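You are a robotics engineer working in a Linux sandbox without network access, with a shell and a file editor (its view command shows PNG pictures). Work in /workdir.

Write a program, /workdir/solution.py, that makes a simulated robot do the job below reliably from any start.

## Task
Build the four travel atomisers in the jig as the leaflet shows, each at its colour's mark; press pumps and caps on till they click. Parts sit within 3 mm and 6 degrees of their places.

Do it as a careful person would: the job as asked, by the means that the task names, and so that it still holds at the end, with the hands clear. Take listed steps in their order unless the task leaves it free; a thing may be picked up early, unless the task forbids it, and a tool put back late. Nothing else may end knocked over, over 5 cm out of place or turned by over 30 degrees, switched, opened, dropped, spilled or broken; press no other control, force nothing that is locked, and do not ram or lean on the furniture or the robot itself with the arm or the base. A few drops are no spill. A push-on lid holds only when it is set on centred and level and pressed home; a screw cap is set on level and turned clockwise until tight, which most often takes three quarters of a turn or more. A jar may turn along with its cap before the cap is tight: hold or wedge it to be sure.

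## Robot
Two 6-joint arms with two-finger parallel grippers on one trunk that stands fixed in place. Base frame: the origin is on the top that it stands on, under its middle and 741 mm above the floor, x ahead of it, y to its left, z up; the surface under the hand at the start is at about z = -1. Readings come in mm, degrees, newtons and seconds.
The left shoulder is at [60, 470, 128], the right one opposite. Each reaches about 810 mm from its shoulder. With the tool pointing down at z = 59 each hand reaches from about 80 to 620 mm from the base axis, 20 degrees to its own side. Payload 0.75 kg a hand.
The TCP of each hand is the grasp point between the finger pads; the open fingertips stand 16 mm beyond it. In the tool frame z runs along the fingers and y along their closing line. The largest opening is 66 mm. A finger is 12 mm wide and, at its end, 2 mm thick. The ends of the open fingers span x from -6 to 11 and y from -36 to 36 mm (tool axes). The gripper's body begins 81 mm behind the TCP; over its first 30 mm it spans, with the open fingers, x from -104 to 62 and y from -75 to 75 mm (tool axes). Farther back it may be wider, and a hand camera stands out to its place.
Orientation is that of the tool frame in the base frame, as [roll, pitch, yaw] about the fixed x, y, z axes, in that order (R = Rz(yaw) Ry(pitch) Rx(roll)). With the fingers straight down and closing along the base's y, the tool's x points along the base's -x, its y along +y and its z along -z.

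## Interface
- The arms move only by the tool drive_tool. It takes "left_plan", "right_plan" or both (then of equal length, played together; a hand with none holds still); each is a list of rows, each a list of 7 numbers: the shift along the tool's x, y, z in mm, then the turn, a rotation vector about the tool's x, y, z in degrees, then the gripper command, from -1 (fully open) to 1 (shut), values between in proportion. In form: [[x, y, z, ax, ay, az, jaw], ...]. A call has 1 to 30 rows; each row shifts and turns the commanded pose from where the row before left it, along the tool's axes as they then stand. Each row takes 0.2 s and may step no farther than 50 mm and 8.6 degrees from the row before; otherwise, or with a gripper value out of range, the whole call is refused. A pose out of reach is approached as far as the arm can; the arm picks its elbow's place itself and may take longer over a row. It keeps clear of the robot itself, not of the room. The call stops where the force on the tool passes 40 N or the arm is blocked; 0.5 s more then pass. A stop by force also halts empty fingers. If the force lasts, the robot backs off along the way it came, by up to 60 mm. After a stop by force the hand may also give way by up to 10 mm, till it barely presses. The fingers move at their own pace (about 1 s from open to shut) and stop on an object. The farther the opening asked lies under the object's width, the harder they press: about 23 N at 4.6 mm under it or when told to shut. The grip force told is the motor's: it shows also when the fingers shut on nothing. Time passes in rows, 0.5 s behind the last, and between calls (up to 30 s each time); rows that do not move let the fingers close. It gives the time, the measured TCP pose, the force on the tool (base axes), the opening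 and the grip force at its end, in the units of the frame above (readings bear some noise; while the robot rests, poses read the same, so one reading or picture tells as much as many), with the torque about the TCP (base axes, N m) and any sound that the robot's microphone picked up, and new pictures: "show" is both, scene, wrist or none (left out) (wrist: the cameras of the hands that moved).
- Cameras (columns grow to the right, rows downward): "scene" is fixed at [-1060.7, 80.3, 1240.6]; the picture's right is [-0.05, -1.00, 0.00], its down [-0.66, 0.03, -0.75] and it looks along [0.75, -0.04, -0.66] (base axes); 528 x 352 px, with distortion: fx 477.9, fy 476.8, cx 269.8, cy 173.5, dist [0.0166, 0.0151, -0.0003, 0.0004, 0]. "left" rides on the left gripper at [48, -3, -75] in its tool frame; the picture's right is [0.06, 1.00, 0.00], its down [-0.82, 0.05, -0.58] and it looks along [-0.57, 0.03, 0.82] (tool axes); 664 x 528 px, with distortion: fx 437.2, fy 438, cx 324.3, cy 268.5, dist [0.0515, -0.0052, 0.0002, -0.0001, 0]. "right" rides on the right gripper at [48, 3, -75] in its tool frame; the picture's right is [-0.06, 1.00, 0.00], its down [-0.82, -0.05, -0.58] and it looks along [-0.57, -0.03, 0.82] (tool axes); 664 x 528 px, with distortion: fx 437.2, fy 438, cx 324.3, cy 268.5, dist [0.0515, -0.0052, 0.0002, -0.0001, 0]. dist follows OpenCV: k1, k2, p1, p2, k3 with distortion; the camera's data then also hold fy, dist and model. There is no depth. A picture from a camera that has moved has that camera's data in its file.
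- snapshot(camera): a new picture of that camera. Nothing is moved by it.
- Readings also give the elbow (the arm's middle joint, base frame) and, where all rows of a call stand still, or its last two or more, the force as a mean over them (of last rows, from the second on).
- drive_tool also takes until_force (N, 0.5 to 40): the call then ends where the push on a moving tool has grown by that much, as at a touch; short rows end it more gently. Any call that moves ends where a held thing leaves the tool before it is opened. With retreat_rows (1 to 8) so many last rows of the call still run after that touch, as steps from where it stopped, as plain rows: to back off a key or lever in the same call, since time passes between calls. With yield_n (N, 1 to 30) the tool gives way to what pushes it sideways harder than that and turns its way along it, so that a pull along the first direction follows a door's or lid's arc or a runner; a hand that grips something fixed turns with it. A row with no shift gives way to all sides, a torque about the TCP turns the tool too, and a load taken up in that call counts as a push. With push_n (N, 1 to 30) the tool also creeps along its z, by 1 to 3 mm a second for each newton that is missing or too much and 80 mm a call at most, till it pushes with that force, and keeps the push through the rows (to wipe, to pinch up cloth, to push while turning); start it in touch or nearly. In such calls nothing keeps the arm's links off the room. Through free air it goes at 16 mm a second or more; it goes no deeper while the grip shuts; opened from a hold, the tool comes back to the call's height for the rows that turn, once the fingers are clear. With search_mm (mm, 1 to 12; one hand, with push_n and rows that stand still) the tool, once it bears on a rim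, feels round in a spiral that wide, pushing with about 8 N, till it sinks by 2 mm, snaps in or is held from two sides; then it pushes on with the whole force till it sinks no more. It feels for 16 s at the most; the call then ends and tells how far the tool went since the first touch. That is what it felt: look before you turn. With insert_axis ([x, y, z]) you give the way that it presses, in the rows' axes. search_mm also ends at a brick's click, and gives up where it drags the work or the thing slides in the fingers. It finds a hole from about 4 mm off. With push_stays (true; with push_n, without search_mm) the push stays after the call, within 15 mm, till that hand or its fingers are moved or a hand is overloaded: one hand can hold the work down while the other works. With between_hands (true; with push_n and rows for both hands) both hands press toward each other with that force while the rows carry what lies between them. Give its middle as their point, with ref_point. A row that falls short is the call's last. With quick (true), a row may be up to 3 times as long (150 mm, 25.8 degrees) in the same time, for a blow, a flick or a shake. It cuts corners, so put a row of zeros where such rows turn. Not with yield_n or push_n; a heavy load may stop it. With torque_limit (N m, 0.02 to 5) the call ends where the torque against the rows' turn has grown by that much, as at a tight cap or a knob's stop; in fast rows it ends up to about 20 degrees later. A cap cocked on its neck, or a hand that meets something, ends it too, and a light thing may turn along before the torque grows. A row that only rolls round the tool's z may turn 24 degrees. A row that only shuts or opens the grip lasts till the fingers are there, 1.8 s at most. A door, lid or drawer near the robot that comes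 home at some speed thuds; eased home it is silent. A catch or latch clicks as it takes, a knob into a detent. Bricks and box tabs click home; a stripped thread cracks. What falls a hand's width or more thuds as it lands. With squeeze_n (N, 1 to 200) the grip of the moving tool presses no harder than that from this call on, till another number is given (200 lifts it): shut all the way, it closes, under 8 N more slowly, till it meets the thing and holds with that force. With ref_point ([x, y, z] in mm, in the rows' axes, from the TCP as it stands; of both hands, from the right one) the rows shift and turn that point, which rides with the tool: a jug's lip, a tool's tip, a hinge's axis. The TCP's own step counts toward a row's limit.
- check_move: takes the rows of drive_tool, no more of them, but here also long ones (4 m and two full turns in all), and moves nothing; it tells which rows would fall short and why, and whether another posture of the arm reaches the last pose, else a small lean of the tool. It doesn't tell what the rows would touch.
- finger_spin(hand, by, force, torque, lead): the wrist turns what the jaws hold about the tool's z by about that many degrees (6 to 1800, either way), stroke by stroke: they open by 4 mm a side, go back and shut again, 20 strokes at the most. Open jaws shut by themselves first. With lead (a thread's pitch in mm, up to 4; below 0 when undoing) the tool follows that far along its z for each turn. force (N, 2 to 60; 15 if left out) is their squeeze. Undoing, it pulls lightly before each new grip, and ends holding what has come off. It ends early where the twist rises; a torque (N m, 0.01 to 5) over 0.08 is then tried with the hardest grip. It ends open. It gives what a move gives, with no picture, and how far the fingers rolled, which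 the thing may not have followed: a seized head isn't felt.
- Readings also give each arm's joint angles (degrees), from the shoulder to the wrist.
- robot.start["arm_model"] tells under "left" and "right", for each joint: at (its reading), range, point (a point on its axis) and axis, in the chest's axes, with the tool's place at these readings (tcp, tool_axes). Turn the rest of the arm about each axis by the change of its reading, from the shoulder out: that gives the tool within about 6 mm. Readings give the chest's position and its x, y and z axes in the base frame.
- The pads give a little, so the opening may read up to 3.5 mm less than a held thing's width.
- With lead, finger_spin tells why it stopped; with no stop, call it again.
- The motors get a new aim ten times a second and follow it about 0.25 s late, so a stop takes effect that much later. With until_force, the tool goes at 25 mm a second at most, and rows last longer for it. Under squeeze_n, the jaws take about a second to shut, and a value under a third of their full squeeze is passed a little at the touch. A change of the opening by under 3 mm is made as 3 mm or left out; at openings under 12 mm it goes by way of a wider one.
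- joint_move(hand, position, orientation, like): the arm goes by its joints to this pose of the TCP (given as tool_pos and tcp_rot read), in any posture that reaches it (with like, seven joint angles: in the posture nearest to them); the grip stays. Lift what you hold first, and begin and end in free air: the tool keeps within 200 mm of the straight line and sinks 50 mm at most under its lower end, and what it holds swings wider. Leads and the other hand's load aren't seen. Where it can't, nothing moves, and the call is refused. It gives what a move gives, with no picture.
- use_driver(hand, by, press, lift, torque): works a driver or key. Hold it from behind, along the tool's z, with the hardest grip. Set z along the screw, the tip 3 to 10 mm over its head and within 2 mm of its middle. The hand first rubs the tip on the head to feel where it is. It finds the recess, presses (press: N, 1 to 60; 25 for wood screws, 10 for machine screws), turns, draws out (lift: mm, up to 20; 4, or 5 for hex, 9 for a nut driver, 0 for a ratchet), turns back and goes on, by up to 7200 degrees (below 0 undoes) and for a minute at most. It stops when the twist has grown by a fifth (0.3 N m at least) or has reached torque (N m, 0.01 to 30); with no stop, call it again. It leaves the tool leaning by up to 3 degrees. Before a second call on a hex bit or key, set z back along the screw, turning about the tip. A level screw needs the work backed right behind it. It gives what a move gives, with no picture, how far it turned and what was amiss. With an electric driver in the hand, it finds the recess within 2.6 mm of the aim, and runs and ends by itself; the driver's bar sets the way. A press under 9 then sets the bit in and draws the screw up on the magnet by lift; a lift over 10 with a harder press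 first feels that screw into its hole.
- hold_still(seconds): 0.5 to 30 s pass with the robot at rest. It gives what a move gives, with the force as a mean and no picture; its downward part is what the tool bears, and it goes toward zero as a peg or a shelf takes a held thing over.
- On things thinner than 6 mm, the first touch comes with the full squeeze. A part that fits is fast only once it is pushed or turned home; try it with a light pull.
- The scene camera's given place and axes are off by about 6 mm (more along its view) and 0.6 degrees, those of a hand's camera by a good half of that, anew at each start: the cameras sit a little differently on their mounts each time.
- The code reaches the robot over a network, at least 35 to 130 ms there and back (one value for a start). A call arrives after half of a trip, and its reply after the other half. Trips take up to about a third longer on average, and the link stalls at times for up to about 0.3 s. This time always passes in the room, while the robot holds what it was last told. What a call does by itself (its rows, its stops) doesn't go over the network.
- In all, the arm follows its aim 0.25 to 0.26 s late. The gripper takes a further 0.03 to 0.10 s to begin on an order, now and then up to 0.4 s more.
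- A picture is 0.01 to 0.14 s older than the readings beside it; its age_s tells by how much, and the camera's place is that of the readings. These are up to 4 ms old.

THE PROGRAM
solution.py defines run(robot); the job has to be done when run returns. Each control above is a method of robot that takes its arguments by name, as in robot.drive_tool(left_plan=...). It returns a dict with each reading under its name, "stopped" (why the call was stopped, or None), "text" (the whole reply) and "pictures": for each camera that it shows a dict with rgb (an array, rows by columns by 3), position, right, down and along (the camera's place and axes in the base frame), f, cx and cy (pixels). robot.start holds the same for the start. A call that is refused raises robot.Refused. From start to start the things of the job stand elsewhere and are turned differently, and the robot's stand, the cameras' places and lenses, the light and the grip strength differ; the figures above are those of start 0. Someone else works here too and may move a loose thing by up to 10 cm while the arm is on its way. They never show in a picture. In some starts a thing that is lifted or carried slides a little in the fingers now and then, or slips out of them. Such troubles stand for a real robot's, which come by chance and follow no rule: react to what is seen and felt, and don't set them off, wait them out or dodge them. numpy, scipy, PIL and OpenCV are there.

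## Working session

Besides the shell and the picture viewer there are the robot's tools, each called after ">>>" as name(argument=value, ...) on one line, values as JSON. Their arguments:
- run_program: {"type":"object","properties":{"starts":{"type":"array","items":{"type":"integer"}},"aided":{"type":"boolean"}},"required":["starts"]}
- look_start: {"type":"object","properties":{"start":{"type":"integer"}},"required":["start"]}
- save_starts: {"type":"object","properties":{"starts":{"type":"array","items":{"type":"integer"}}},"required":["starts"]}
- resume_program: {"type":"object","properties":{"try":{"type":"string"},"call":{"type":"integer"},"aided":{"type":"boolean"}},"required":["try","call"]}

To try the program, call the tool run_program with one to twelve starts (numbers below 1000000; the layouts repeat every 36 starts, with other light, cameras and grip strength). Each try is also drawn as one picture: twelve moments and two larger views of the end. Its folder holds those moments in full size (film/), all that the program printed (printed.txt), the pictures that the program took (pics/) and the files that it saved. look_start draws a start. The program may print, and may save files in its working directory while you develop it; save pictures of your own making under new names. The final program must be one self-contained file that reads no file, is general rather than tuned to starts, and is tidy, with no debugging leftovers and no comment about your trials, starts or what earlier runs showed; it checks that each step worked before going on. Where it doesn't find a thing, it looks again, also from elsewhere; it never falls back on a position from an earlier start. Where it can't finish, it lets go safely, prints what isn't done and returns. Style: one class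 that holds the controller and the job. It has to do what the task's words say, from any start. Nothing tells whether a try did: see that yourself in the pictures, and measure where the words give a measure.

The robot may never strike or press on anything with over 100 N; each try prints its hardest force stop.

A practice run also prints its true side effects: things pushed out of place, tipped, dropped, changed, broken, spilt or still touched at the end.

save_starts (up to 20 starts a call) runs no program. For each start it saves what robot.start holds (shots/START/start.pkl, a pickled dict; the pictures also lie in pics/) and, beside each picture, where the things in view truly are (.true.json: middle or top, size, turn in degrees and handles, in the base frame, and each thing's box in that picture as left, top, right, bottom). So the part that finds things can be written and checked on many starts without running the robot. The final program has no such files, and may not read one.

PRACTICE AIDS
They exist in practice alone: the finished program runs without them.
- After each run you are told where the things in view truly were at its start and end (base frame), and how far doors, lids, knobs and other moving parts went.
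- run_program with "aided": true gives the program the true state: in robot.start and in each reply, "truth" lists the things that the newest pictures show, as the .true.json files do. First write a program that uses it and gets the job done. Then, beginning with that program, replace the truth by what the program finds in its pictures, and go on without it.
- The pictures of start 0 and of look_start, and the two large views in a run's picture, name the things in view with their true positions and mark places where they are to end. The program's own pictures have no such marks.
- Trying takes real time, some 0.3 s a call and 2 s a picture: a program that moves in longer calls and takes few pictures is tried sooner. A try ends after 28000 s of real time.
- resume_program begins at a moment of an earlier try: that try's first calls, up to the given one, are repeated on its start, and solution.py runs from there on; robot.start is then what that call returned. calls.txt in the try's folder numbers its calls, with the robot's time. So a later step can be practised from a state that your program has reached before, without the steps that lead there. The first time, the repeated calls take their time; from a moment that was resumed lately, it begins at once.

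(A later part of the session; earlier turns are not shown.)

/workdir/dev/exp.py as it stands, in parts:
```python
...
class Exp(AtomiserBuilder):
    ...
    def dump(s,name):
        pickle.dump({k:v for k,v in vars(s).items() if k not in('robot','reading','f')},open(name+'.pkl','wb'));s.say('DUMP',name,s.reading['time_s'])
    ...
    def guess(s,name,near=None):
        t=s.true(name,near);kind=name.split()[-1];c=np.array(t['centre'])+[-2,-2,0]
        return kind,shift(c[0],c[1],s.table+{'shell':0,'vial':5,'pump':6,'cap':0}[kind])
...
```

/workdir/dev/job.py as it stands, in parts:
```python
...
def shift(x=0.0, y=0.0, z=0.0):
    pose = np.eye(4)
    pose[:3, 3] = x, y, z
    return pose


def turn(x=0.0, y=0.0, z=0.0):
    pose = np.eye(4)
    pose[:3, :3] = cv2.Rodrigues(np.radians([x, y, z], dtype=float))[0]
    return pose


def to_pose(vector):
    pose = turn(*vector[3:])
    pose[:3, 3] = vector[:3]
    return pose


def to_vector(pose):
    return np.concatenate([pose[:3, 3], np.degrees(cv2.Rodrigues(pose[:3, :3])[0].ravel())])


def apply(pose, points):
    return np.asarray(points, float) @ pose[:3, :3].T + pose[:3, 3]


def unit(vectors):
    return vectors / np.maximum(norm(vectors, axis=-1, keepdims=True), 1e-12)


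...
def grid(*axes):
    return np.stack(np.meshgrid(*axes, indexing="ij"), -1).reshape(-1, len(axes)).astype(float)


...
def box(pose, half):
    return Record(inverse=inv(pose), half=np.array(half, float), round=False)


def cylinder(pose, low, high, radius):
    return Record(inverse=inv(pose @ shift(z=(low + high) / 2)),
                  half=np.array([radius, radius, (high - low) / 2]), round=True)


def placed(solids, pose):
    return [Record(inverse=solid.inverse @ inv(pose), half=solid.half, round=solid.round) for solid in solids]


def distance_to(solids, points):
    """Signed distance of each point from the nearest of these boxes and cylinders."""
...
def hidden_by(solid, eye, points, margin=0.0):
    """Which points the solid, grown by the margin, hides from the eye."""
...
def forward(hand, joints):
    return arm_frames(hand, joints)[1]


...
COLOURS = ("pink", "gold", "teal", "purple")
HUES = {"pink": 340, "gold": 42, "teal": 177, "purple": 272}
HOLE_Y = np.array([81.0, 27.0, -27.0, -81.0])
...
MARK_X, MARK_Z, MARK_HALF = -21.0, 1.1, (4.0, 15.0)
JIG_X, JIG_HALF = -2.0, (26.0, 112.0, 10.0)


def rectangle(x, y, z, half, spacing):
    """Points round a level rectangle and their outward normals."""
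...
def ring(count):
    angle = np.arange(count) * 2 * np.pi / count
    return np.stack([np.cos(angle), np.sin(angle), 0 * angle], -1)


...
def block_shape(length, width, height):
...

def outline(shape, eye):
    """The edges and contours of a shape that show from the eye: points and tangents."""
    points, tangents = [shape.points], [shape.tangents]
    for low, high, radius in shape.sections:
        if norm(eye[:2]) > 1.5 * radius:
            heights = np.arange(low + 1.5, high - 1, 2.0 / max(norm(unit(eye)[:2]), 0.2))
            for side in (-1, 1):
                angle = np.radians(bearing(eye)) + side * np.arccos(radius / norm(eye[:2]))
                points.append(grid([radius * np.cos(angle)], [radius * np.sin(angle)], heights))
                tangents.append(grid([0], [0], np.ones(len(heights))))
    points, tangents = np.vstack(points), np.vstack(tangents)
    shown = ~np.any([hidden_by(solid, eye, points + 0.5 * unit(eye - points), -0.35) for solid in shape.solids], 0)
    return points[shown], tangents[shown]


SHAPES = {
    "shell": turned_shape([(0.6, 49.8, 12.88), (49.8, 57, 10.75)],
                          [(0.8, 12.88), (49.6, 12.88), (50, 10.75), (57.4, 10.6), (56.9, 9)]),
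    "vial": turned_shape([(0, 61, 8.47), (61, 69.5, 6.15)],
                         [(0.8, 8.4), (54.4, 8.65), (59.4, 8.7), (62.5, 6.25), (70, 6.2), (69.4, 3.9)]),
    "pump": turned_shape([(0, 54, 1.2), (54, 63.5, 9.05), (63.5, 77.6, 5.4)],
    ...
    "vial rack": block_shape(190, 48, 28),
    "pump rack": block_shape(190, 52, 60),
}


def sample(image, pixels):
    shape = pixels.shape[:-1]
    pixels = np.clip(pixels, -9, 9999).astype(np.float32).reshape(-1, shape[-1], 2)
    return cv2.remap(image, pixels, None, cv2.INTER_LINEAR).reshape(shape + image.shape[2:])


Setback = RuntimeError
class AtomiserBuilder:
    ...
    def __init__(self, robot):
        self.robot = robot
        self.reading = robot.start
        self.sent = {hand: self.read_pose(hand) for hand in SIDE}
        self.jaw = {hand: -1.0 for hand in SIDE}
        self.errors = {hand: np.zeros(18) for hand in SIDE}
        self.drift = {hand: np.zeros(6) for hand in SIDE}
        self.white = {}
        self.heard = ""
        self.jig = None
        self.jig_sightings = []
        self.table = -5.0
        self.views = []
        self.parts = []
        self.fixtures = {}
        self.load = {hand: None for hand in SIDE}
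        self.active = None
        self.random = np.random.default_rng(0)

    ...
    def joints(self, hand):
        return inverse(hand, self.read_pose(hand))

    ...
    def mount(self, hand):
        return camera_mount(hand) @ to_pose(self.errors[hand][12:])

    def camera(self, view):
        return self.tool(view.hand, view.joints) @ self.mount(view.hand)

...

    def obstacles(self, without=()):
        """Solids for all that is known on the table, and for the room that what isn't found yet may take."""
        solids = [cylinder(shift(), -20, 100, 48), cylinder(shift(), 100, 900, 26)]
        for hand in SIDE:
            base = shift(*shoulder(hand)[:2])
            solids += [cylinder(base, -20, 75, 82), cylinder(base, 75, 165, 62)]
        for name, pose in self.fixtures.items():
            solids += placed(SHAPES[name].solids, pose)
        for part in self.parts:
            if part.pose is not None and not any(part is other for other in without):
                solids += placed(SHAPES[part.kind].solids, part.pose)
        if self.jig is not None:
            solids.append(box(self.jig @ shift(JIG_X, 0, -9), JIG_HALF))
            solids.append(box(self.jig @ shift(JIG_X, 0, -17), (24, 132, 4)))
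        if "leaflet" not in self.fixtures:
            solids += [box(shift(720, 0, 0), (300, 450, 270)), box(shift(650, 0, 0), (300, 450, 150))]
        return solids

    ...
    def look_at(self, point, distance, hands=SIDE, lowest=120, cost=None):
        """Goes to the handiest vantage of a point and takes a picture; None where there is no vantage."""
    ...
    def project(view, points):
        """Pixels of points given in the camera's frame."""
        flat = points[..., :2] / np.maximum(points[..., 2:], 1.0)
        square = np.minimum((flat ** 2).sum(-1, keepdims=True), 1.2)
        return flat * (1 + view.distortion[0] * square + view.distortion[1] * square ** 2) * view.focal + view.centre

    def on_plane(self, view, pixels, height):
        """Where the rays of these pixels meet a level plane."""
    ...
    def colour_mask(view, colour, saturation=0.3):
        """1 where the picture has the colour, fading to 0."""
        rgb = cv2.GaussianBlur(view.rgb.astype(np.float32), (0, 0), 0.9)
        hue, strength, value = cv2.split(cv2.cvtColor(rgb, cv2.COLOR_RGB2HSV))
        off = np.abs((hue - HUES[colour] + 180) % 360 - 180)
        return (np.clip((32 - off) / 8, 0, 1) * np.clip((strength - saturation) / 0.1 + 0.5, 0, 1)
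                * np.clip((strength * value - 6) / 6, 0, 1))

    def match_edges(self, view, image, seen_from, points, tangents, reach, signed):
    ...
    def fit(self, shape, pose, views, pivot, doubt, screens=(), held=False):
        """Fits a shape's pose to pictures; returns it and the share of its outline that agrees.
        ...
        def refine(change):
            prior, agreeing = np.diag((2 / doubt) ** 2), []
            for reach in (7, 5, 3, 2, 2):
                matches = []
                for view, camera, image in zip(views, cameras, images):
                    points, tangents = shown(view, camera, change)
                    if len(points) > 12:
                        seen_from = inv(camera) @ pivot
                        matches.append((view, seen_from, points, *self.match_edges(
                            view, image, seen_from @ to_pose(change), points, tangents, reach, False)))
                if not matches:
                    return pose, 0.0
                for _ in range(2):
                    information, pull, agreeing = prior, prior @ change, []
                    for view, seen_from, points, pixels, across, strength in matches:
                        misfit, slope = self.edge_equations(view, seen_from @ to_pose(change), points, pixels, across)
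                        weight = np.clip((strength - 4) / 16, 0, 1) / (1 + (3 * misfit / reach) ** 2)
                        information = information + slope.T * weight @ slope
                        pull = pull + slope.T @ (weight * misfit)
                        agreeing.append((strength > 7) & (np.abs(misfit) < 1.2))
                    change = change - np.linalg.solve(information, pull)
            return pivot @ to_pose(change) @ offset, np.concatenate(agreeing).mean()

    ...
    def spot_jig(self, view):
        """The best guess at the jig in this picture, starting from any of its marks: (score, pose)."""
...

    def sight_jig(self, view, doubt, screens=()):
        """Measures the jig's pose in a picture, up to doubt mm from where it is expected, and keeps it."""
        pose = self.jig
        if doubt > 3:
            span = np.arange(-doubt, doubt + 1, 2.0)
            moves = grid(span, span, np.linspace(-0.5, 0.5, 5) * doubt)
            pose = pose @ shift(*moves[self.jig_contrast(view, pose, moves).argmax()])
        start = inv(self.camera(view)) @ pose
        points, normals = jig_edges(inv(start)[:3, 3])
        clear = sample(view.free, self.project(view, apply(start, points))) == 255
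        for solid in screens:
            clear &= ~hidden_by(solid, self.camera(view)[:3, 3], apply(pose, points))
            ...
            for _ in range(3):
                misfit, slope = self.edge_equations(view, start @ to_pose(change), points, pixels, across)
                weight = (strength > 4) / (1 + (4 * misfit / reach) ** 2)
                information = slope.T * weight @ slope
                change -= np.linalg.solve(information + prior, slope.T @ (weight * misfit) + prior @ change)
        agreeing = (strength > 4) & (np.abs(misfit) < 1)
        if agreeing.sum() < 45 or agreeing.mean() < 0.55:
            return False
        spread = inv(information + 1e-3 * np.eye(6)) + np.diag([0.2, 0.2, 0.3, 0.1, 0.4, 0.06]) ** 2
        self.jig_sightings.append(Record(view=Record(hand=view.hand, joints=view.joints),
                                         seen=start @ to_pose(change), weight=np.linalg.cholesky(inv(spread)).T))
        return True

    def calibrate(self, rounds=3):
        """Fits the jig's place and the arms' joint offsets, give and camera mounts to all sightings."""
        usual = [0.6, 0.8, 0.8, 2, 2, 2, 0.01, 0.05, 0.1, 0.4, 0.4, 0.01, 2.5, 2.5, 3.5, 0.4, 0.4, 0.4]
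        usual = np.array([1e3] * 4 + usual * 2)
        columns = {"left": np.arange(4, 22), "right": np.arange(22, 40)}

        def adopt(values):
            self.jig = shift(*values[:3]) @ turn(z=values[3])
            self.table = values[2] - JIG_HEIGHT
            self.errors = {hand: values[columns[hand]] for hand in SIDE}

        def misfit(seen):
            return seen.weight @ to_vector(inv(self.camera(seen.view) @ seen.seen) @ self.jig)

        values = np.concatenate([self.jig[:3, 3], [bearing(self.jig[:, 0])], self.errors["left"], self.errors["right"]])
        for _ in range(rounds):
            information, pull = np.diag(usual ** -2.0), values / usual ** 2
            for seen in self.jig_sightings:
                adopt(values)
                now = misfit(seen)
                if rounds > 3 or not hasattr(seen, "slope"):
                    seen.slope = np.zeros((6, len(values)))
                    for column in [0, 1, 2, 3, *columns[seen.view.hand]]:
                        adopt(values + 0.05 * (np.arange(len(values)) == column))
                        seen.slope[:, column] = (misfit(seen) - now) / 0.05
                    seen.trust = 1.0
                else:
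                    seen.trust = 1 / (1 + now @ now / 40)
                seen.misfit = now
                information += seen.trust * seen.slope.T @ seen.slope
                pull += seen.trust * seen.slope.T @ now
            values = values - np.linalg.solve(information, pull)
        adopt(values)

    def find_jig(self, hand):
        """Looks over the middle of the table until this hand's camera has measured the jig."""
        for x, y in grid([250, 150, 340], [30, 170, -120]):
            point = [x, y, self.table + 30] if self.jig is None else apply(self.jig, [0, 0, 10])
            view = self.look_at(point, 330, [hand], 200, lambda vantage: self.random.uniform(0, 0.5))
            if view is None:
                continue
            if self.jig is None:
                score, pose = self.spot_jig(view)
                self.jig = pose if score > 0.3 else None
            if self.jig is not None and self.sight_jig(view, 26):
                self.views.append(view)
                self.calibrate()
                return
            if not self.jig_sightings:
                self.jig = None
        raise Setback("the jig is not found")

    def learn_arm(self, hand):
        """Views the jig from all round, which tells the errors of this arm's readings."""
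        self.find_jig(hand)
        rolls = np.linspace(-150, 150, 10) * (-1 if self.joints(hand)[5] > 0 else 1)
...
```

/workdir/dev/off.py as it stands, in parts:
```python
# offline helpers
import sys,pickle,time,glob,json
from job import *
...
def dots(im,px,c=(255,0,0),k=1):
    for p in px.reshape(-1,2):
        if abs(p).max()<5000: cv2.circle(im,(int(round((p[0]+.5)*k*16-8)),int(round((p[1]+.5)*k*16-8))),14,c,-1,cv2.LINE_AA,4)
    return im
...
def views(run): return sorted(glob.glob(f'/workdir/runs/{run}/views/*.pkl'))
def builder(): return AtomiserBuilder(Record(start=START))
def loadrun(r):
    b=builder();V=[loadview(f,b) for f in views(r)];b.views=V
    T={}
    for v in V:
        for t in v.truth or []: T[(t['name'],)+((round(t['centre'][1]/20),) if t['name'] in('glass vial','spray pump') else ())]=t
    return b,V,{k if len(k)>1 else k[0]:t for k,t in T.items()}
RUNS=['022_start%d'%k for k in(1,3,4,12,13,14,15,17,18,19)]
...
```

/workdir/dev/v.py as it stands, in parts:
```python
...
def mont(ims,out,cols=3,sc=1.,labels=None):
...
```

View /tmp/m.png

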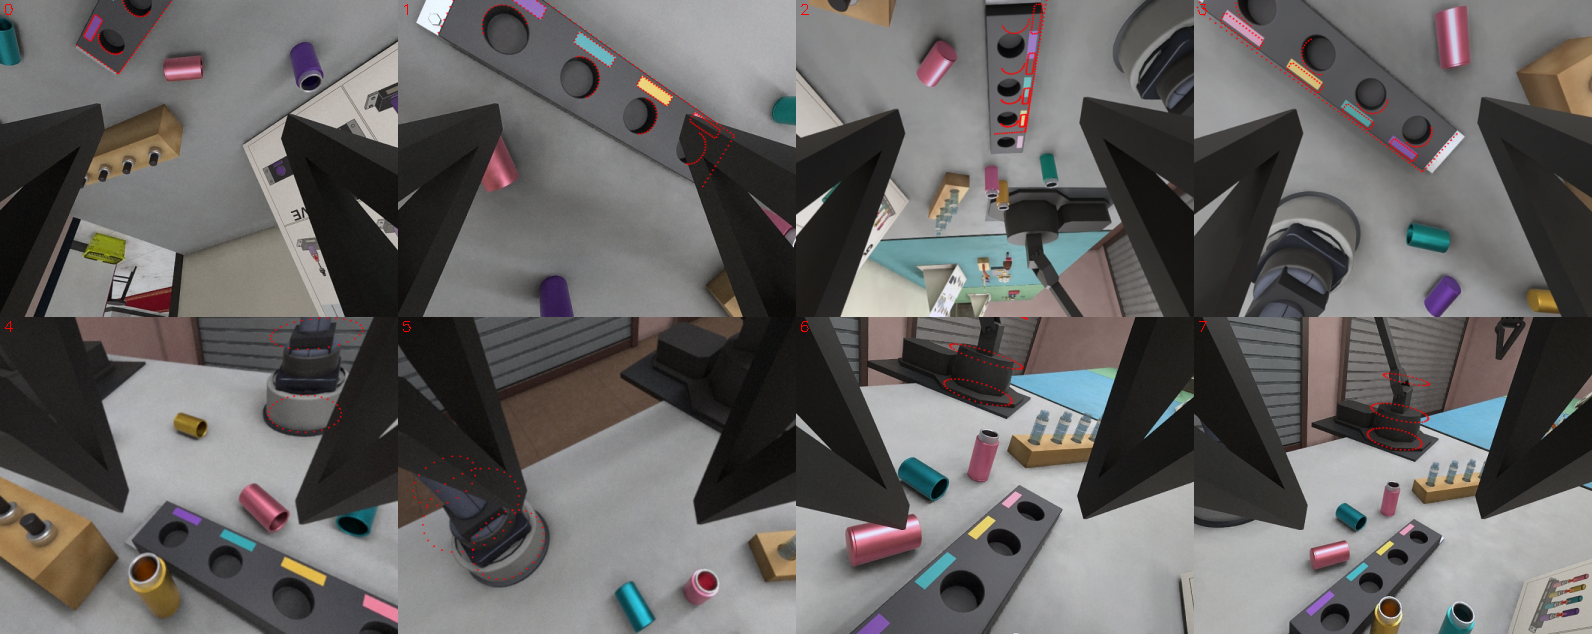

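```bash
cd /workdir && python - <<'E'
s=open('dev/job.py').read()
s=s.replace("solids = [cylinder(shift(), -20, 100, 48), cylinder(shift(), 100, 900, 26)]","solids = [cylinder(shift(), -20, 42, 54), cylinder(shift(), 42, 140, 45), cylinder(shift(), 140, 900, 32)]")
s=s.replace("cylinder(base, -20, 75, 82), cylinder(base, 75, 165, 62)","cylinder(base, -20, 78, 76), cylinder(base, 78, 160, 56)")
s=s.replace('''    def sight_jig(self, view, doubt, screens=()):
        """Measures the jig's pose in a picture, up to doubt mm from where it is expected, and keeps it."""
        pose = self.jig
''','''    def read_marks(self, view, seen_from):
        """The colour of the mark at each hole; None where it doesn't show."""
        pixels = self.project(view, apply(seen_from, grid([MARK_X], HOLE_Y, [MARK_Z])[:, None]
                                          + grid([-1.5, 1.5], np.linspace(-12, 12, 7), [0])))
        shares = np.array([(sample(self.colour_mask(view, colour, 0.13), pixels) * (sample(view.free, pixels) == 255)).mean(1)
                           for colour in COLOURS])
        return [COLOURS[share.argmax()] if share.max() > 0.4 else None for share in shares.T]

    def sight_jig(self, view, pose, doubt, screens=()):
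        """Measures the jig's pose in a picture, up to doubt mm from where it is expected, and keeps it."""
''')
s=s.replace('''        spread = inv(information + 1e-3''','''        marks = self.read_marks(view, start @ to_pose(change))
        if not self.marks and set(marks) == set(COLOURS):
            self.marks, self.jig = marks, pose
        if sum(1 if seen == known else -1 for seen, known in zip(marks, self.marks) if seen) <= 0:
            return False
        spread = inv(information + 1e-3''')
s=s.replace("        self.jig_sightings = []\n","        self.marks = []\n        self.jig_sightings = []\n")
a=s.index("        for _ in range(rounds):\n            information, pull = np.diag(usual")
s=s[:a]+'''        for _ in range(rounds):
            information, pull = np.diag(usual ** -2.0), values / usual ** 2
            for seen in self.jig_sightings:
                adopt(values)
                seen.misfit = misfit(seen)
                if seen.slope is None or afresh:
                    seen.slope = np.zeros((6, len(values)))
                    for column in [0, 1, 2, 3, *columns[seen.view.hand]]:
                        adopt(values + 0.05 * (np.arange(len(values)) == column))
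                        seen.slope[:, column] = (misfit(seen) - seen.misfit) / 0.05
            slopes = np.array([seen.slope for seen in self.jig_sightings])
            misfits = np.array([seen.misfit for seen in self.jig_sightings])
            trust = np.ones(len(slopes))
            for scale in (1000, 300, 100, 40, 40, 40):
                step = np.linalg.solve(information + np.einsum("n,nij,nik->jk", trust, slopes, slopes),
                                       pull + np.einsum("n,nij,ni->j", trust, slopes, misfits))
                trust = 1 / (1 + ((misfits - slopes @ step) ** 2).sum(1) / scale) ** 2
            values = values - step
        adopt(values)

    def measure_jig(self, view):
        """Adds a picture of the bare jig to the calibration; tells whether it showed the jig well."""
        self.views.append(view)
        if self.jig is None or not self.sight_jig(view, self.jig, 16):
            score, view.jig_guess = self.spot_jig(view)
            if score < 0.2 or not self.sight_jig(view, view.jig_guess, 10):
                return False
        self.calibrate()
        return True

    def find_jig(self, hand):
        """Looks over the middle of the table until this hand's camera has measured the jig."""
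        def broadside(vantage):
            return 2 * abs(forward(hand, vantage.joints)[0, 1]) + self.random.uniform(0, 0.3)

        for x, y in grid([240, 150, 340], [30, 170, -120]):
            point = [x, y, self.table] if self.jig is None else apply(self.jig, [0, 0, 6])
            for _ in range(3):
                view = self.look_at(point, 320, [hand], 190, broadside)
                if view is not None and self.measure_jig(view):
                    return
                if view is None or view.jig_guess is None:
                    break
                point = apply(view.jig_guess, [0, 0, 6])
        raise Setback("the jig is not found")

    def learn_arm(self, hand):
        """Views the jig from all round, which tells the errors of this arm's readings."""
        self.find_jig(hand)
        rolls = np.linspace(-150, 150, 10) * (-1 if self.joints(hand)[5] > 0 else 1)
        for number, roll in enumerate([*rolls, *rolls[::-1]]):
            wanted = np.array([25 * (-1) ** number, 75 + 30 * (-1) ** (number // 2), roll])
            view = self.look_at(apply(self.jig, [0, 20 * self.random.normal(), 6]), 210, [hand], 110,
                                lambda vantage: norm((vantage.joints[3:] - wanted) / [30, 30, 20]))
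            if view is not None:
                self.measure_jig(view)
            if number >= 9 and sum(seen.view.hand == hand for seen in self.jig_sightings) > 10:
                break
        self.calibrate(afresh=True)
'''
s=s.replace("def calibrate(self, rounds=3):","def calibrate(self, afresh=False):").replace("for _ in range(rounds):\n            information, pull = np.diag(usual","for _ in range(2):\n            information, pull = np.diag(usual")
s=s.replace("seen=start @ to_pose(change), weight=","slope=None, seen=start @ to_pose(change), weight=")
open('dev/job.py','w').write(s)
E
cd dev; cat > recal.py <<'E'
from off import *
for r in RUNS:
    b0,V,T=loadrun(r);b=builder();n=sum(v.hand=='left' for v in V);U=V[:n-7]+V[n:-7]
    ok=[int(b.measure_jig(v)) for v in U];b.calibrate(True);m=np.array([norm(x.misfit) for x in b.jig_sightings])
    print(r,''.join(map(str,ok)),b.marks,'%.1f %.1f'%(np.median(m),m.max()),to_vector(b.jig)[[0,1,2,5]])
    pickle.dump((b.errors,b.jig),open(f'../runs/{r}/recal.pkl','wb'))
E
python recal.py; python - <<'E'
s=open('off.py').read()
s=s.replace("b.views=V\n","b.views=V\n    if os.path.exists(f'/workdir/runs/{r}/recal.pkl'): b.errors,b.jig=pickle.load(open(f'/workdir/runs/{r}/recal.pkl','rb'));b.table=b.jig[2,3]-21\n").replace("import sys,","import os,sys,")
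open('off.py','w').write(s)
E
python - <<'E'
from off import *
ims=[]
for r,lean in (('022_start15',28),('022_start15',30),('022_start15',32),('022_start1',30)):
    b,V,T=loadrun(r);t=T['leaflet'];P=shift(t['centre'][0]-2,t['centre'][1],b.table)@turn(z=t['yaw']+90)@shift(-96)@turn(y=lean)
    G=grid([0],np.arange(240,-240,-1),np.arange(340,-20,-1)).reshape(480,360,3).transpose(1,0,2);S=[]
    for v in V:
        L=apply(inv(b.camera(v))@P,G);px=b.project(v,L);ok=(sample(v.free,px)==255)&(L[...,2]>30)
        if ok.mean()>.03:S.append(np.where(ok[...,None],sample(v.rgb,px),np.nan).astype(np.float32))
    ims.append(np.nan_to_num(np.nanmean(S,0)).astype(np.uint8))
mont(ims,'/tmp/m.png',2,1.2)
E
```

```text
022_start1 0000111111111111111111 ['pink', 'gold', 'teal', 'purple'] 1.2 1.8 [292.83 -50.58  15.95   6.85]
022_start3 1111111111111111111111 ['pink', 'gold', 'teal', 'purple'] 1.1 2.3 [263.82   1.32  16.73 -10.67]
022_start4 0011111111111111111111 ['pink', 'gold', 'teal', 'purple'] 0.9 2.5 [301.76 -48.55  18.07   2.08]
022_start12 1111111111111111111111 ['pink', 'gold', 'teal', 'purple'] 1.6 2.7 [297.3  -56.61  12.86   3.59]
022_start13 1111111111111111111111 ['pink', 'gold', 'teal', 'purple'] 1.1 2.2 [ 297.41   33.87   15.74    2.59]
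022_start14 0000111111111111111111 ['pink', 'gold', 'teal', 'purple'] 1.1 1.8 [315.8  -52.47  19.28  -0.09]
022_start15 0011111111111111111111 ['pink', 'gold', 'teal', 'purple'] 1.3 3.1 [ 246.35    7.08   21.29   11.93]
022_start17 00000000111111111111111 ['pink', 'gold', 'teal', 'purple'] 1.5 3.4 [ 158.69   80.65   18.34    5.16]
022_start18 1111111111111111111111 ['pink', 'gold', 'teal', 'purple'] 1.0 1.9 [ 279.29   38.18   20.11    5.56]
022_start19 0000001111101111111111 ['pink', 'gold', 'teal', 'purple'] 1.1 2.2 [255.24 -44.14  20.22 -10.68]<stdin>:9: RuntimeWarning: Mean of empty slice
```

View /tmp/m.png

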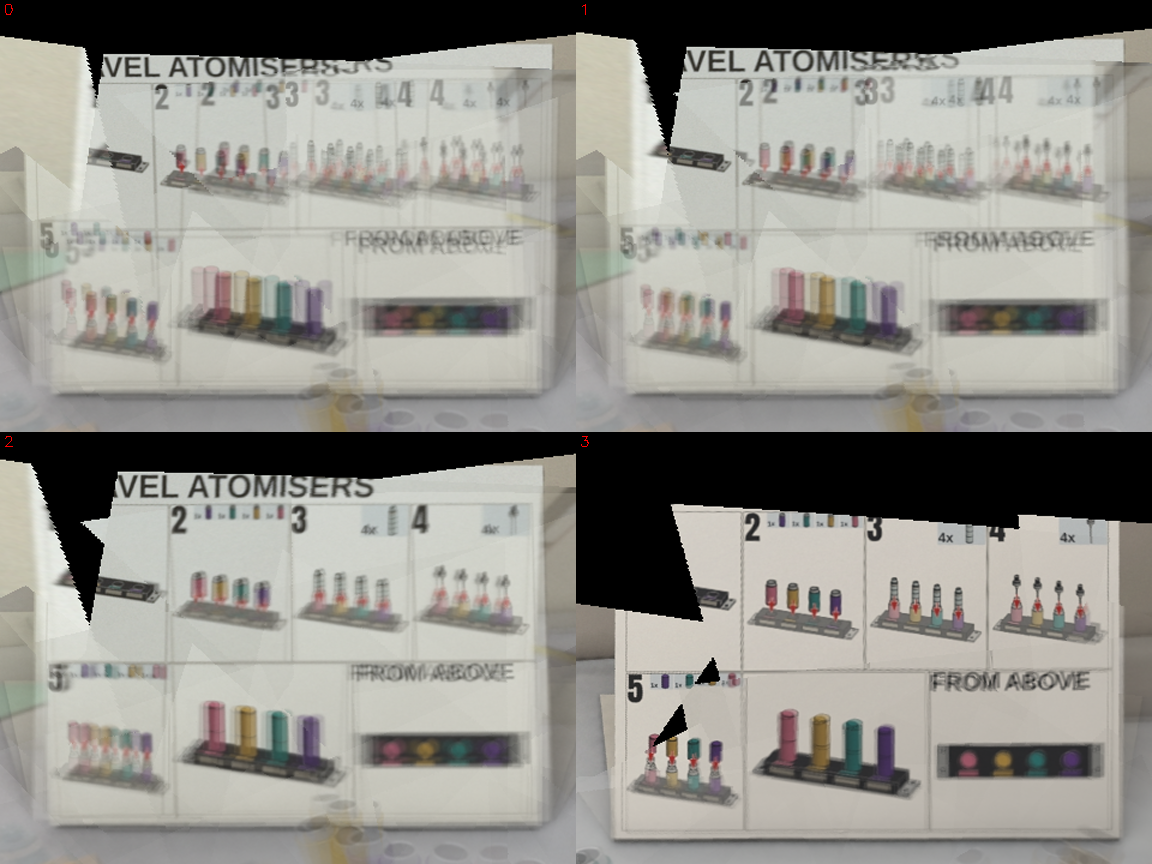

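```bash
cd /workdir
python - <<'E'
s=open('dev/job.py').read()
s=s.replace('''def outline(shape, eye):''','''def leaflet_shape():
    """The leaflet's board, from the middle of its lower edge, and the prop behind it."""
    edges = [rectangle(0, v, 0, half, 8) if y is None else rectangle(y, v, 0, half, 8)
             for y, v, half in [(None, 157, (210, 157)), (-127, 65, (69, 14))]]
    face = LEAFLET_LEAN[:3, [1, 2, 0]]
    return Record(sections=[], solids=[box(LEAFLET_LEAN @ shift(3, 0, 157), (3, 210, 157)),
                                       box(shift(150, 0, 80), (45, 190, 80))],
                  points=np.vstack([points for points, _ in edges]) @ face.T,
                  tangents=np.vstack([np.cross(normals, [0, 0, 1]) for _, normals in edges]) @ face.T)


def outline(shape, eye):''').replace('''[rectangle(0, v, 0, half, 8) if y is None else rectangle(y, v, 0, half, 8)
             for y, v, half in [(None, 157, (210, 157)), (-127, 65, (69, 14))]]''','''[rectangle(0, 157, 0, (210, 157), 8), rectangle(-127, 65, 0, (69, 14), 8)]''')
s=s.replace('''    "pump rack": block_shape(190, 52, 60),
''','''    "pump rack": block_shape(190, 52, 60),
    "leaflet": leaflet_shape(),
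''').replace('''JIG_X, JIG_HALF = -2.0, (26.0, 112.0, 10.0)
''','''JIG_X, JIG_HALF = -2.0, (26.0, 112.0, 10.0)
LEAFLET_LEAN = turn(y=32.5)
MAP_X, MAP_Y, MAP_CELL = np.arange(-80, 760, 4), np.arange(-620, 620, 4), 4.0
''')
s+='''
    # ------------------------------------------------------ finding things

    def pixels_of(self, view, points):
        """The pixels of points in the base frame, and which of them the picture shows."""
        pixels = self.project(view, apply(inv(self.camera(view)), points))
        return pixels, sample(view.free, pixels) == 255

    def mosaic(self, views, images, height):
        """The mean of the pictures' values over a level plane; what lies in that plane stays sharp."""
        cells = grid(MAP_X, MAP_Y, [self.table + height]).reshape(len(MAP_X), -1, 3)
        total, count = 0.0, 0.3
        for view, image in zip(views, images):
            pixels, shown = self.pixels_of(view, cells)
            total, count = total + shown * sample(image, pixels), count + shown
        return (total / count).astype(np.float32)

    def best_place(self, stencil, yaws):
        """The pose on the table at which a stencil of (mosaic, points, weight) scores most: (score, pose)."""
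        best = -np.inf, None
        for yaw in yaws:
            scores = 0.0
            for mosaic, points, weight in stencil:
                kernel = np.zeros((121, 121), np.float32)
                cells = np.round(apply(turn(z=yaw), points)[:, :2] / MAP_CELL).astype(int) + 60
                np.add.at(kernel, tuple(cells.T), weight / len(points))
                scores = scores + cv2.filter2D(mosaic, -1, kernel, borderType=cv2.BORDER_CONSTANT)
            if scores.max() > best[0]:
                row, column = np.unravel_index(scores.argmax(), scores.shape)
                best = scores.max(), shift(MAP_X[row], MAP_Y[column], self.table) @ turn(z=yaw)
        return best

    def clearest(self, views, points, count, screens=()):
        """The pictures that show these points best, the very best last."""
        merits = []
        for view in views:
            eye, shown = self.camera(view)[:3, 3], self.pixels_of(view, points)[1]
            for solid in screens if shown.any() else ():
                shown &= ~hidden_by(solid, eye, points, -1)
            merits.append((shown.mean() > 0.25) * shown.mean() ** 2 / norm(points.mean(0) - eye))
        return [views[index] for index in np.argsort(merits)[-count:] if merits[index] > 0]

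    def confirm_fixture(self, name, pose, views):
        views = self.clearest(views, apply(pose, SHAPES[name].points), 4)
        if views:
            pose, agreement = self.fit(SHAPES[name], pose, views, pose, [8, 8, 0, 0, 0, 4])
            self.say(name, round(agreement, 2))
            if agreement > 0.3:
                self.fixtures[name] = pose

    def find_leaflet(self, views):
        """Seeks the row of dark drawings between blank paper low on the leaning board."""
        def lightness():
            for view in views:
                light = view.rgb.max(2).astype(np.float32) + 5
                yield np.clip(np.log(light / np.median(light[view.free > 0][::9])), -0.6, 0.1)

        stencil = []
        for rise, span, weight in [(22, (-200, 200), 0.6), (57, (-190, 85), -1), (108, (-200, -60), 0.6)]:
            points = apply(LEAFLET_LEAN, grid([0], np.linspace(*span, 40), [rise]))
            stencil.append((self.mosaic(views, lightness(), points[0, 2]), points, weight))
        stencil[1][0][MAP_X < self.jig[0, 3] + 60] = 0
        score, pose = self.best_place(stencil, np.arange(-48, 49, 3))
        self.say("leaf", round(score, 2), to_vector(pose)[[0, 1, 5]])
        if score > 0.12:
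            self.confirm_fixture("leaflet", pose, views)

    def find_rack(self, name, views):
        """Seeks a wooden block of the rack's size."""
        half = SHAPES[name].solids[0].half
        wood = self.mosaic(views, (self.colour_mask(view, "gold", 0.24) for view in views), 2 * half[2] - 1)
        cells = grid(MAP_X, MAP_Y, [self.table + 20])
        for other, pose in self.fixtures.items():
            if other != name:
                wood[distance_to(placed(SHAPES[other].solids, pose), cells).reshape(wood.shape) < 10] = 0
        stencil = [(wood, rectangle(0, 0, 0, half + margin, 4)[0], weight) for margin, weight in [(-6, 1), (7, -1)]]
        score, pose = self.best_place(stencil, np.arange(0, 180, 4))
        self.say(name, round(score, 2))
        if score > 0.35:
            self.confirm_fixture(name, pose, views)

    def resting(self, kind, x, y, yaw=None):
        """The pose of a part with its middle over this place: upright, or lying with its top toward the yaw."""
        shape = SHAPES[kind]
        if yaw is None:
            return shift(x, y, self.table)
        return shift(x, y, self.table + shape.radius) @ turn(z=yaw) @ turn(y=90) @ shift(z=-shape.length / 2)

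    def blob_poses(self, view, part):
        """Poses of the part that would explain the patches of its colour: (mismatch in mm, pose)."""
        low, high, radius = SHAPES[part.kind].sections[0]
        body = np.vstack([radius * ring(16) + [0, 0, height] for height in (low, high)])
        directions, eye = ring(16)[:, :2], self.camera(view)[:3, 3]
        for saturation in (0.3, 0.66) if part.colour == "gold" else (0.26,):
            mask = ((self.colour_mask(view, part.colour, saturation) > 0.5) & (view.free > 0)).astype(np.uint8)
            mask = cv2.morphologyEx(cv2.medianBlur(mask, 5), cv2.MORPH_CLOSE, np.ones((7, 7)))
            for contour in cv2.findContours(mask, cv2.RETR_EXTERNAL, cv2.CHAIN_APPROX_SIMPLE)[0]:
                if cv2.contourArea(contour) < 300:
                    continue
                extent = (contour[:, 0] @ directions.T).max(0)
                centre = extent @ directions / 8
                options = []
                for yaw in [None, *range(0, 180, 10)]:
                    pose = self.resting(part.kind, 0, 0, yaw)
                    middle = apply(pose, body.mean(0))
                    place = self.on_plane(view, centre, middle[2])
                    pose = shift(*(place - middle)) @ pose
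                    scale = norm(place - eye) / view.focal[0]
                    if not 8 < extent.mean() * scale < 45:
                        break
                    gap = (self.pixels_of(view, apply(pose, body))[0] @ directions.T).max(0) - extent
                    options.append((np.sqrt(gap.var() + 0.4 * gap.mean() ** 2) * scale, pose))
                if len(options) > 1:
                    yield options[0]
                    yield min(options[1:], key=lambda option: option[0])

    def hollowness(self, view, part, pose, screens):
        """Above zero where the picture shows the part's open or closed end as the pose has it, else below."""
        shape, eye = SHAPES[part.kind], self.camera(view)[:3, 3]
        for height, outward, radius in [(0, -1, shape.sections[0][2]), (shape.length, 1, shape.sections[-1][2])]:
            facing = outward * unit(eye - apply(pose, [0, 0, height])) @ pose[:3, 2]
            points = apply(pose, np.array([(radius - inset) * ring(24) for inset in (1.2, 4.5, 8)]) + [0, 0, height])
            pixels, shown = self.pixels_of(view, points)
            if facing > 0.35 and shown.all() and not any(hidden_by(solid, eye, points[0]).any() for solid in screens):
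                light = np.log(sample(view.rgb, pixels).max(-1) + 8.0)
                depth = np.median(light[0]) - np.percentile(light[1:], 25)
                self.depths.append((round(facing, 2), outward, round(depth, 2)))
                is_open = (outward > 0) != (part.kind == "cap")
                return (1 if is_open else -1) * np.clip((depth - 0.25) / 0.15, -1, 1) * min(1, 400 * facing / norm(eye - points[0, 0]))
        return 0.0

    def settle_on(self, part, pose, views, doubt):
        """Fits a part that rests near this pose to the pictures that show it: (pose, agreement)."""
        shape, screens = SHAPES[part.kind], self.obstacles([part], guesses=False)
        middle = apply(pose, [0, 0, shape.length / 2])
        screens = [solid for solid in screens if distance_to([solid], middle[None])[0] < 200]
        views = self.clearest(views, apply(pose, shape.points[::5]), 3, screens)
        if not views:
            return pose, 0.0
        lying = abs(pose[2, 2]) < 0.7
        return self.fit(shape, pose, views, shift(*middle), [doubt, doubt, 1, 0, 0, 12 * lying], screens)

    def find_coloured(self, part, views):
        """Seeks a shell or a cap on the table; tells whether the pictures show it."""
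        shape, solids = SHAPES[part.kind], self.obstacles([part], guesses=False)
        reverse = shift(z=shape.sections[0][1]) @ turn(x=180)
        tried, found = [], []
        for mismatch, pose in sorted((each for view in views for each in self.blob_poses(view, part)), key=lambda each: each[0]):
            middle = apply(pose, [0, 0, shape.length / 2])
            if (mismatch > 2.2 or len(tried) > 7 or any(norm(middle - other) < 7 for other in tried)
                    or distance_to(solids, middle[None])[0] < 8 or not (-120 < middle[0] < 680 and abs(middle[1]) < 640)):
                continue
            tried.append(middle)
            pose, agreement = self.settle_on(part, pose, views, 5)
            others = self.clearest(views, apply(pose, shape.points[::5]), 5, solids)
            found.append((agreement, pose, mismatch, len(others)))
        found.sort(key=lambda each: -each[0])
        return found
'''
s=s.replace("def obstacles(self, without=()):","def obstacles(self, without=(), guesses=True):").replace('''        if "leaflet" not in self.fixtures:
            solids +=''','''        if guesses and "leaflet" not in self.fixtures:
            solids +=''')
open('dev/job.py','w').write(s)
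E
cd dev; cat > det.py <<'E'
from off import *
for r in RUNS[:5]:
    b,V,T=loadrun(r);out=[];b.say=lambda *a:out.extend(a[1:]);t0=time.time();b.depths=[]
    b.find_leaflet(V);b.find_rack('pump rack',V);b.find_rack('vial rack',V)
    print(r,*out,'%.1fs'%(time.time()-t0),*[(to_vector(P)[[0,1,5]]).round() for P in b.fixtures.values()],[T[k]['centre'][:2] for k in('leaflet','pump holder','vial holder') if k in T])
    t0=time.time()
    for k in('shell','cap'):
        o=[]
        for c in COLOURS:
            p=Record(kind=k,colour=c,pose=None);F=b.find_coloured(p,V);t=T[c+' '+k]['centre']
            o.append(' '.join('%s%.2f/%.1f/%d'%('*' if norm(apply(P,[0,0,SHAPES[k].length/2])-t)<8 else '',a,m,n) for a,P,m,n in F[:2]))
        print('   ',' | '.join(o),'%.0fs'%(time.time()-t0))
E
python det.py
```

```text
022_start1 0.57 [528. -16.   0.] 0.64 0.58 0.88 0.67 0.82 2.9s [534. -19.   0.] [ 354. -306.   91.] [ 320.  202.   98.] [[632.0, -17.0], [359.0, -306.0], [324.0, 203.0]]
    *0.76/1.5/5 0.54/1.3/5 | *0.75/1.0/5 0.63/1.8/2 | *0.79/1.3/5 0.44/1.9/5 | *0.83/1.6/5 0.52/1.5/5 4s
    *0.90/0.8/5 0.63/1.1/5 | *0.76/1.0/3 0.68/0.8/5 | *0.74/1.0/5 0.72/1.1/5 | *0.93/0.8/5 0.70/1.3/5 8s
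022_start3 0.53 [396. -96.  -9.] 0.45 0.55 0.95 0.46 0.16 2.8s [ 394. -100.  -11.] [ 291. -226.   83.] []
    *0.84/1.2/5 0.50/1.7/5 | *0.88/1.2/5 0.49/1.5/5 | *0.87/1.3/5 0.53/1.6/5 | 0.53/1.5/5 4s
    0.77/0.8/5 *0.70/1.0/5 | *0.76/0.7/5 0.58/1.8/5 | *0.85/0.7/5 0.68/0.8/5 | *0.87/0.9/5 7s
022_start4 0.55 [ 520.   60.    3.] 0.64 0.66 0.19 0.71 0.13 2.7s [ 525.   63.    3.] []
    *0.88/1.1/5 0.53/2.0/5 | *0.86/0.9/5 0.58/2.0/5 | *0.82/0.8/4 0.57/1.5/5 | *0.87/1.1/5 0.55/2.1/2 4s
    *0.95/0.9/5 0.72/1.2/5 | *0.92/1.0/5 0.61/1.0/5 | *0.72/0.5/5 0.71/1.0/4 | *0.86/1.1/4 0.71/0.7/5 8s
022_start12 0.52 [ 464.   20.    9.] 0.49 0.57 0.16 0.5 0.68 2.8s [ 463.   26.    9.] [ 344.  215.   95.] []
    *0.81/1.1/5 0.49/1.3/5 | *0.84/1.4/2 0.54/1.4/2 | *0.79/1.3/2 0.43/1.8/5 | *0.77/1.5/5 0.45/1.4/5 4s
    *0.78/0.8/5 0.60/1.3/5 | *0.81/0.8/5 0.78/1.2/2 | *0.86/0.7/5 0.74/1.2/5 | *0.70/0.8/5 0.64/1.1/5 7s
022_start13 0.52 [508. -56.  15.] 0.62 0.71 0.95 0.5 0.41 2.6s [512. -53.  12.] [ 256. -182.   95.] [ 653. -593.    3.] []
    *0.80/1.4/4 0.53/1.5/5 | *0.83/1.0/5 0.52/1.8/5 | *0.75/1.3/5 0.55/1.4/5 | *0.80/1.2/5 0.55/1.5/5 3s
    *0.79/0.6/5 0.70/2.0/5 | 0.79/1.0/4 0.71/0.8/5 | *0.78/0.6/5 0.66/0.8/5 | *0.88/0.5/5 0.75/1.0/5 7s
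```

```bash
cd /workdir && python - <<'E'
s=open('dev/job.py').read()
a=s.index("    def find_rack(");b=s.index("    def resting(")
s=s[:a]+'''    def find_rack(self, name, views):
        """Seeks a wooden block of the rack's size."""
        half = SHAPES[name].solids[0].half
        wood = self.mosaic(views, (self.colour_mask(view, "gold", 0.24) for view in views), 2 * half[2] - 1)
        cells = grid(MAP_X, MAP_Y, [self.table + 20])
        allowed = (cells[:, 0] > 40) & (cells[:, 0] < 600) & (np.abs(cells[:, 1]) < 520)
        for other, pose in self.fixtures.items():
            allowed &= distance_to(placed(SHAPES[other].solids, pose), cells) > 20
        stencil = [(wood, rectangle(0, 0, 0, half + margin, 4)[0], weight) for margin, weight in [(-6, 1), (7, -1)]]
        for _ in range(3):
            score, pose = self.best_place(stencil, np.arange(0, 180, 4), allowed)
            self.say(name, round(score, 2), pose[:2, 3])
            if score < 0.3 or self.confirm_fixture(name, pose, views, 0.45):
                return
            allowed &= norm(cells[:, :2] - pose[:2, 3], axis=1) > 25

'''+s[b:]
s=s.replace("def best_place(self, stencil, yaws):","def best_place(self, stencil, yaws, allowed):").replace("            scores = 0.0\n            for mosaic","            scores = np.where(allowed, 0.0, -9).reshape(len(MAP_X), -1)\n            for mosaic")
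s=s.replace('''        stencil[1][0][MAP_X < self.jig[0, 3] + 60] = 0
        score, pose = self.best_place(stencil, np.arange(-48, 49, 3))
        self.say("leaf", round(score, 2), to_vector(pose)[[0, 1, 5]])
        if score > 0.12:
            self.confirm_fixture("leaflet", pose, views)
''','''        score, pose = self.best_place(stencil, np.arange(-48, 49, 3), grid(MAP_X, MAP_Y)[:, 0] > self.jig[0, 3] + 40)
        self.say("leaf", round(score, 2))
        if score > 0.33:
            self.confirm_fixture("leaflet", pose, views, 0.3)
''')
a=s.index("    def confirm_fixture(");b=s.index("    def find_leaflet(")
s=s[:a]+'''    def confirm_fixture(self, name, pose, views, least):
        """Keeps a fixture's pose if at least this share of its outline agrees with the pictures."""
        views = self.clearest(views, apply(pose, SHAPES[name].points), 4)
        pose, agreement = self.fit(SHAPES[name], pose, views, pose, [9, 9, 0, 0, 0, 4]) if views else (pose, 0.0)
        self.say(name, round(agreement, 2))
        if agreement > least:
            self.fixtures[name] = pose
        return agreement > least

'''+s[b:]
a=s.index("    def find_coloured(")
s=s[:a]+'''    def colour_share(self, part, pose, views, screens):
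        """How much of the part's body has its colour, over all the pictures that should show it."""
        points = apply(pose, grid([-6, 0, 6], [-6, 0, 6], np.linspace(4, SHAPES[part.kind].sections[0][1] - 4, 5)))
        shares = [0.0]
        for view in self.clearest(views, points, 8, screens):
            pixels, shown = self.pixels_of(view, points)
            for solid in screens:
                shown &= ~hidden_by(solid, self.camera(view)[:3, 3], points)
            if shown.any():
                shares += [coloured(sample(view.rgb, pixels[None, shown]), part.colour, 0.2).mean()] * 8
        return np.mean(shares)

    def find_coloured(self, part, views):
        """Seeks a shell or a cap on the table; tells whether the pictures show it."""
        shape, solids = SHAPES[part.kind], self.obstacles([part], guesses=False)
        tried, found = [], []
        guesses = [(*each, self.camera(view)[:3, 3]) for view in views for each in self.blob_poses(view, part)]
        for mismatch, pose, eye in sorted(guesses, key=lambda guess: guess[0]):
            middle = apply(pose, [[0, 0, shape.length / 2]])
            if (mismatch > 3 or len(tried) > 5 or any(norm(middle - other) < 7 for other in tried)
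                    or not on_table(middle[0]) or distance_to(solids, middle)[0] < 8
                    or any(hidden_by(solid, eye, middle)[0] for solid in solids)
                    or self.colour_share(part, pose, views, solids) < 0.55):
                continue
            tried.append(middle)
            pose, agreement = self.settle_on(part, pose, views, 5)
            found.append((agreement, pose, mismatch, self.colour_share(part, pose, views, solids)))
        found.sort(key=lambda each: -each[0] * each[3])
        return found
'''
s=s.replace('''        rgb = cv2.GaussianBlur(view.rgb.astype(np.float32), (0, 0), 0.9)
        hue, strength, value = cv2.split(cv2.cvtColor(rgb, cv2.COLOR_RGB2HSV))
        off = np.abs((hue - HUES[colour] + 180) % 360 - 180)
        return (np.clip((32 - off) / 8, 0, 1) * np.clip((strength - saturation) / 0.1 + 0.5, 0, 1)
                * np.clip((strength * value - 6) / 6, 0, 1))
''','''        return coloured(cv2.GaussianBlur(view.rgb.astype(np.float32), (0, 0), 0.9), colour, saturation)
''').replace('''def sample(image, pixels):''','''def on_table(point):
    return -120 < point[0] < 680 and abs(point[1]) < 620


def coloured(rgb, colour, saturation):
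    hue, strength, value = cv2.split(cv2.cvtColor(rgb.astype(np.float32), cv2.COLOR_RGB2HSV))
    off = 180 - np.abs(180 - np.abs(hue - HUES[colour]))
    return (np.clip((32 - off) / 8, 0, 1) * np.clip((strength - saturation) / 0.1 + 0.5, 0, 1)
            * np.clip((strength * value - 6) / 6, 0, 1))


def sample(image, pixels):''')
open('dev/job.py','w').write(s)
E
cd dev; cat > det.py <<'E'
from off import *
for r in RUNS:
    b,V,T=loadrun(r);out=[];b.say=lambda *a:out.extend(a[1:]);t0=time.time();b.depths=[]
    b.find_leaflet(V);b.find_rack('pump rack',V);b.find_rack('vial rack',V)
    print(r,*out,len(b.fixtures))
    for k in('shell','cap'):
        o=[]
        for c in COLOURS:
            p=Record(kind=k,colour=c,pose=None);F=b.find_coloured(p,V);t=T[c+' '+k]['centre'];b.parts.append(p)
            ok=[norm(apply(P,[0,0,SHAPES[k].length/2])-t)<8 for a,P,m,n in F]
            if any(ok):p.pose=F[ok.index(True)][1]
            o.append(' '.join('%s%d/%d'%('*' if g else '',a*100,n*100) for g,(a,P,m,n) in zip(ok,F[:2])))
        print('   ',' | '.join(o))
    pickle.dump((b.parts,b.fixtures),open(f'../runs/{r}/found.pkl','wb'))
E
python det.py
```

```text
022_start1 0.57 0.65 0.58 [ 356. -312.] 0.88 0.67 [ 320.  196.] 0.82 3
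    *75/88 54/95 | *76/91 *75/90 | *79/87 43/92 | *83/88 51/96
    *90/97 | *76/96 | *73/97 26/84 | *92/98 33/92
022_start3 0.53 0.46 0.55 [ 292. -228.] 0.95 0.44 [ 288.  288.] 0.92 3
    *83/89 49/84 | *87/91 48/97 | *86/90 53/94 | *77/83 52/93
    *70/91 | *75/97 | *84/97 34/86 | *86/96
022_start4 0.55 0.64 0.47 [ 452. -280.] 0.87 0.48 [ 420.  192.] 0.9 3
    *87/90 *82/89 | *86/92 58/81 | *82/86 56/98 | *87/90 55/96
    *94/86 | *92/98 30/74 | *72/98 19/76 | *85/96
022_start12 0.52 0.5 0.5 [ 328. -312.] 0.9 0.5 [ 344.  208.] 0.68 3
    *81/89 48/96 | *83/82 53/81 | *78/88 42/90 | *77/89 *77/89
    *77/96 | *82/97 | *86/98 | *69/98 30/87
022_start13 0.52 0.63 0.71 [ 256. -180.] 0.95 0.39 [ 268.  336.] 0.8 3
    *79/90 53/97 | *82/91 52/95 | *75/87 54/86 | *80/87 54/94
    *78/98 32/85 | 79/96 36/80 | *77/89 28/72 | *87/98 37/92
022_start14 0.55 0.56 0.54 [ 320. -296.] 0.72 0.59 [ 308.  192.] 0.72 3
    *79/86 48/82 | 58/92 *60/80 | *69/89 43/95 | *70/90 44/96
    *77/88 | *77/98 29/75 | *83/98 30/85 | *77/97
022_start15 0.53 0.55 0.62 [ 380. -204.] 0.86 0.48 [ 292.  296.] 0.93 3
    87/89 46/92 | 79/88 47/77 | 88/84 40/93 | 84/88 39/94
    89/95 68/92 | 93/82 63/92 | 77/97 56/88 | 76/98 65/93
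022_start17 0.43 0.44 0.5 [ 272. -148.] 0.54 0.53 [ 248.  344.] 0.39 0.51 [ 256.  368.] 0.39 0.47 [ 264.  392.] 0.49 3
    *80/90 *80/90 | *74/89 *60/91 | *70/89 42/95 | *76/83 *75/83
    *84/77 *50/68 | *67/97 41/81 | *63/98 *62/98 | *69/95 46/87
022_start18 0.49 0.56 0.5 [ 348. -192.] 0.79 0.73 [ 196.  304.] 0.95 3
    *90/91 47/85 | *89/92 43/88 | *78/89 57/90 | *86/90 43/84
    *83/88 | *84/97 27/93 | *73/98 | *74/96
022_start19 0.54 0.48 0.52 [ 248. -372.] 0.77 0.51 [ 364.  224.] 0.76 3
    *76/89 52/54 | *77/90 41/93 | *83/90 48/95 | *83/86 48/90
    *81/66 | *77/95 | *81/97 *81/97 | *85/98
```

```bash
cd /workdir/dev
python - <<'E'
from off import *
ims=[];fin=[]
for r in RUNS:
    b,V,T=loadrun(r);b.parts,b.fixtures=pickle.load(open(f'../runs/{r}/found.pkl','rb'));o=[]
    for p in b.parts[4:]:
        if p.pose is None or '17' in r: continue
        S=b.obstacles([p],False);D=[]
        for v in V:
            b.depths=[];b.hollowness(v,p,p.pose,S)
            if b.depths and norm(b.camera(v)[:3,3]-p.pose[:3,3])<420:D+=b.depths
        o.append('/'.join(','.join('%d'%(d*10) for f,e,d in D if e==k)[:14] for k in(-1,1)))
    print(' | '.join(o))
    for v in (V[5],V[-9]):
        P=b.project(v,apply(inv(b.mount(v.hand)),grid([-3,8],[-33,33],[16])));im=v.rgb.copy()
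        c=[cv2.resize(im[135:205,x:x+60],None,fx=2.5,fy=2.5) for x in(125,450)]
        fin.append(np.hstack([dots(k,P-[x,135],k=2.5) for k,x in zip(c,(125,450))]))
mont(fin,'/tmp/m.png',5)
E
```

```text
/0 | 0/ | /0 | /0,0
/6,6,6 | /6,8,7,8 | 17,16,14,14,11/ | /11
/ | / | 0,0,0,-1,0,0,0/ | /
/0 | / | / | /11
/6 | 12,16,19,19,18/ | /6,8,6
/ | 0/ | /0,0,0,0,0,0,0 | 16/0


0/ | 0/7 | / | 17/
/ | / | /0 | /
```

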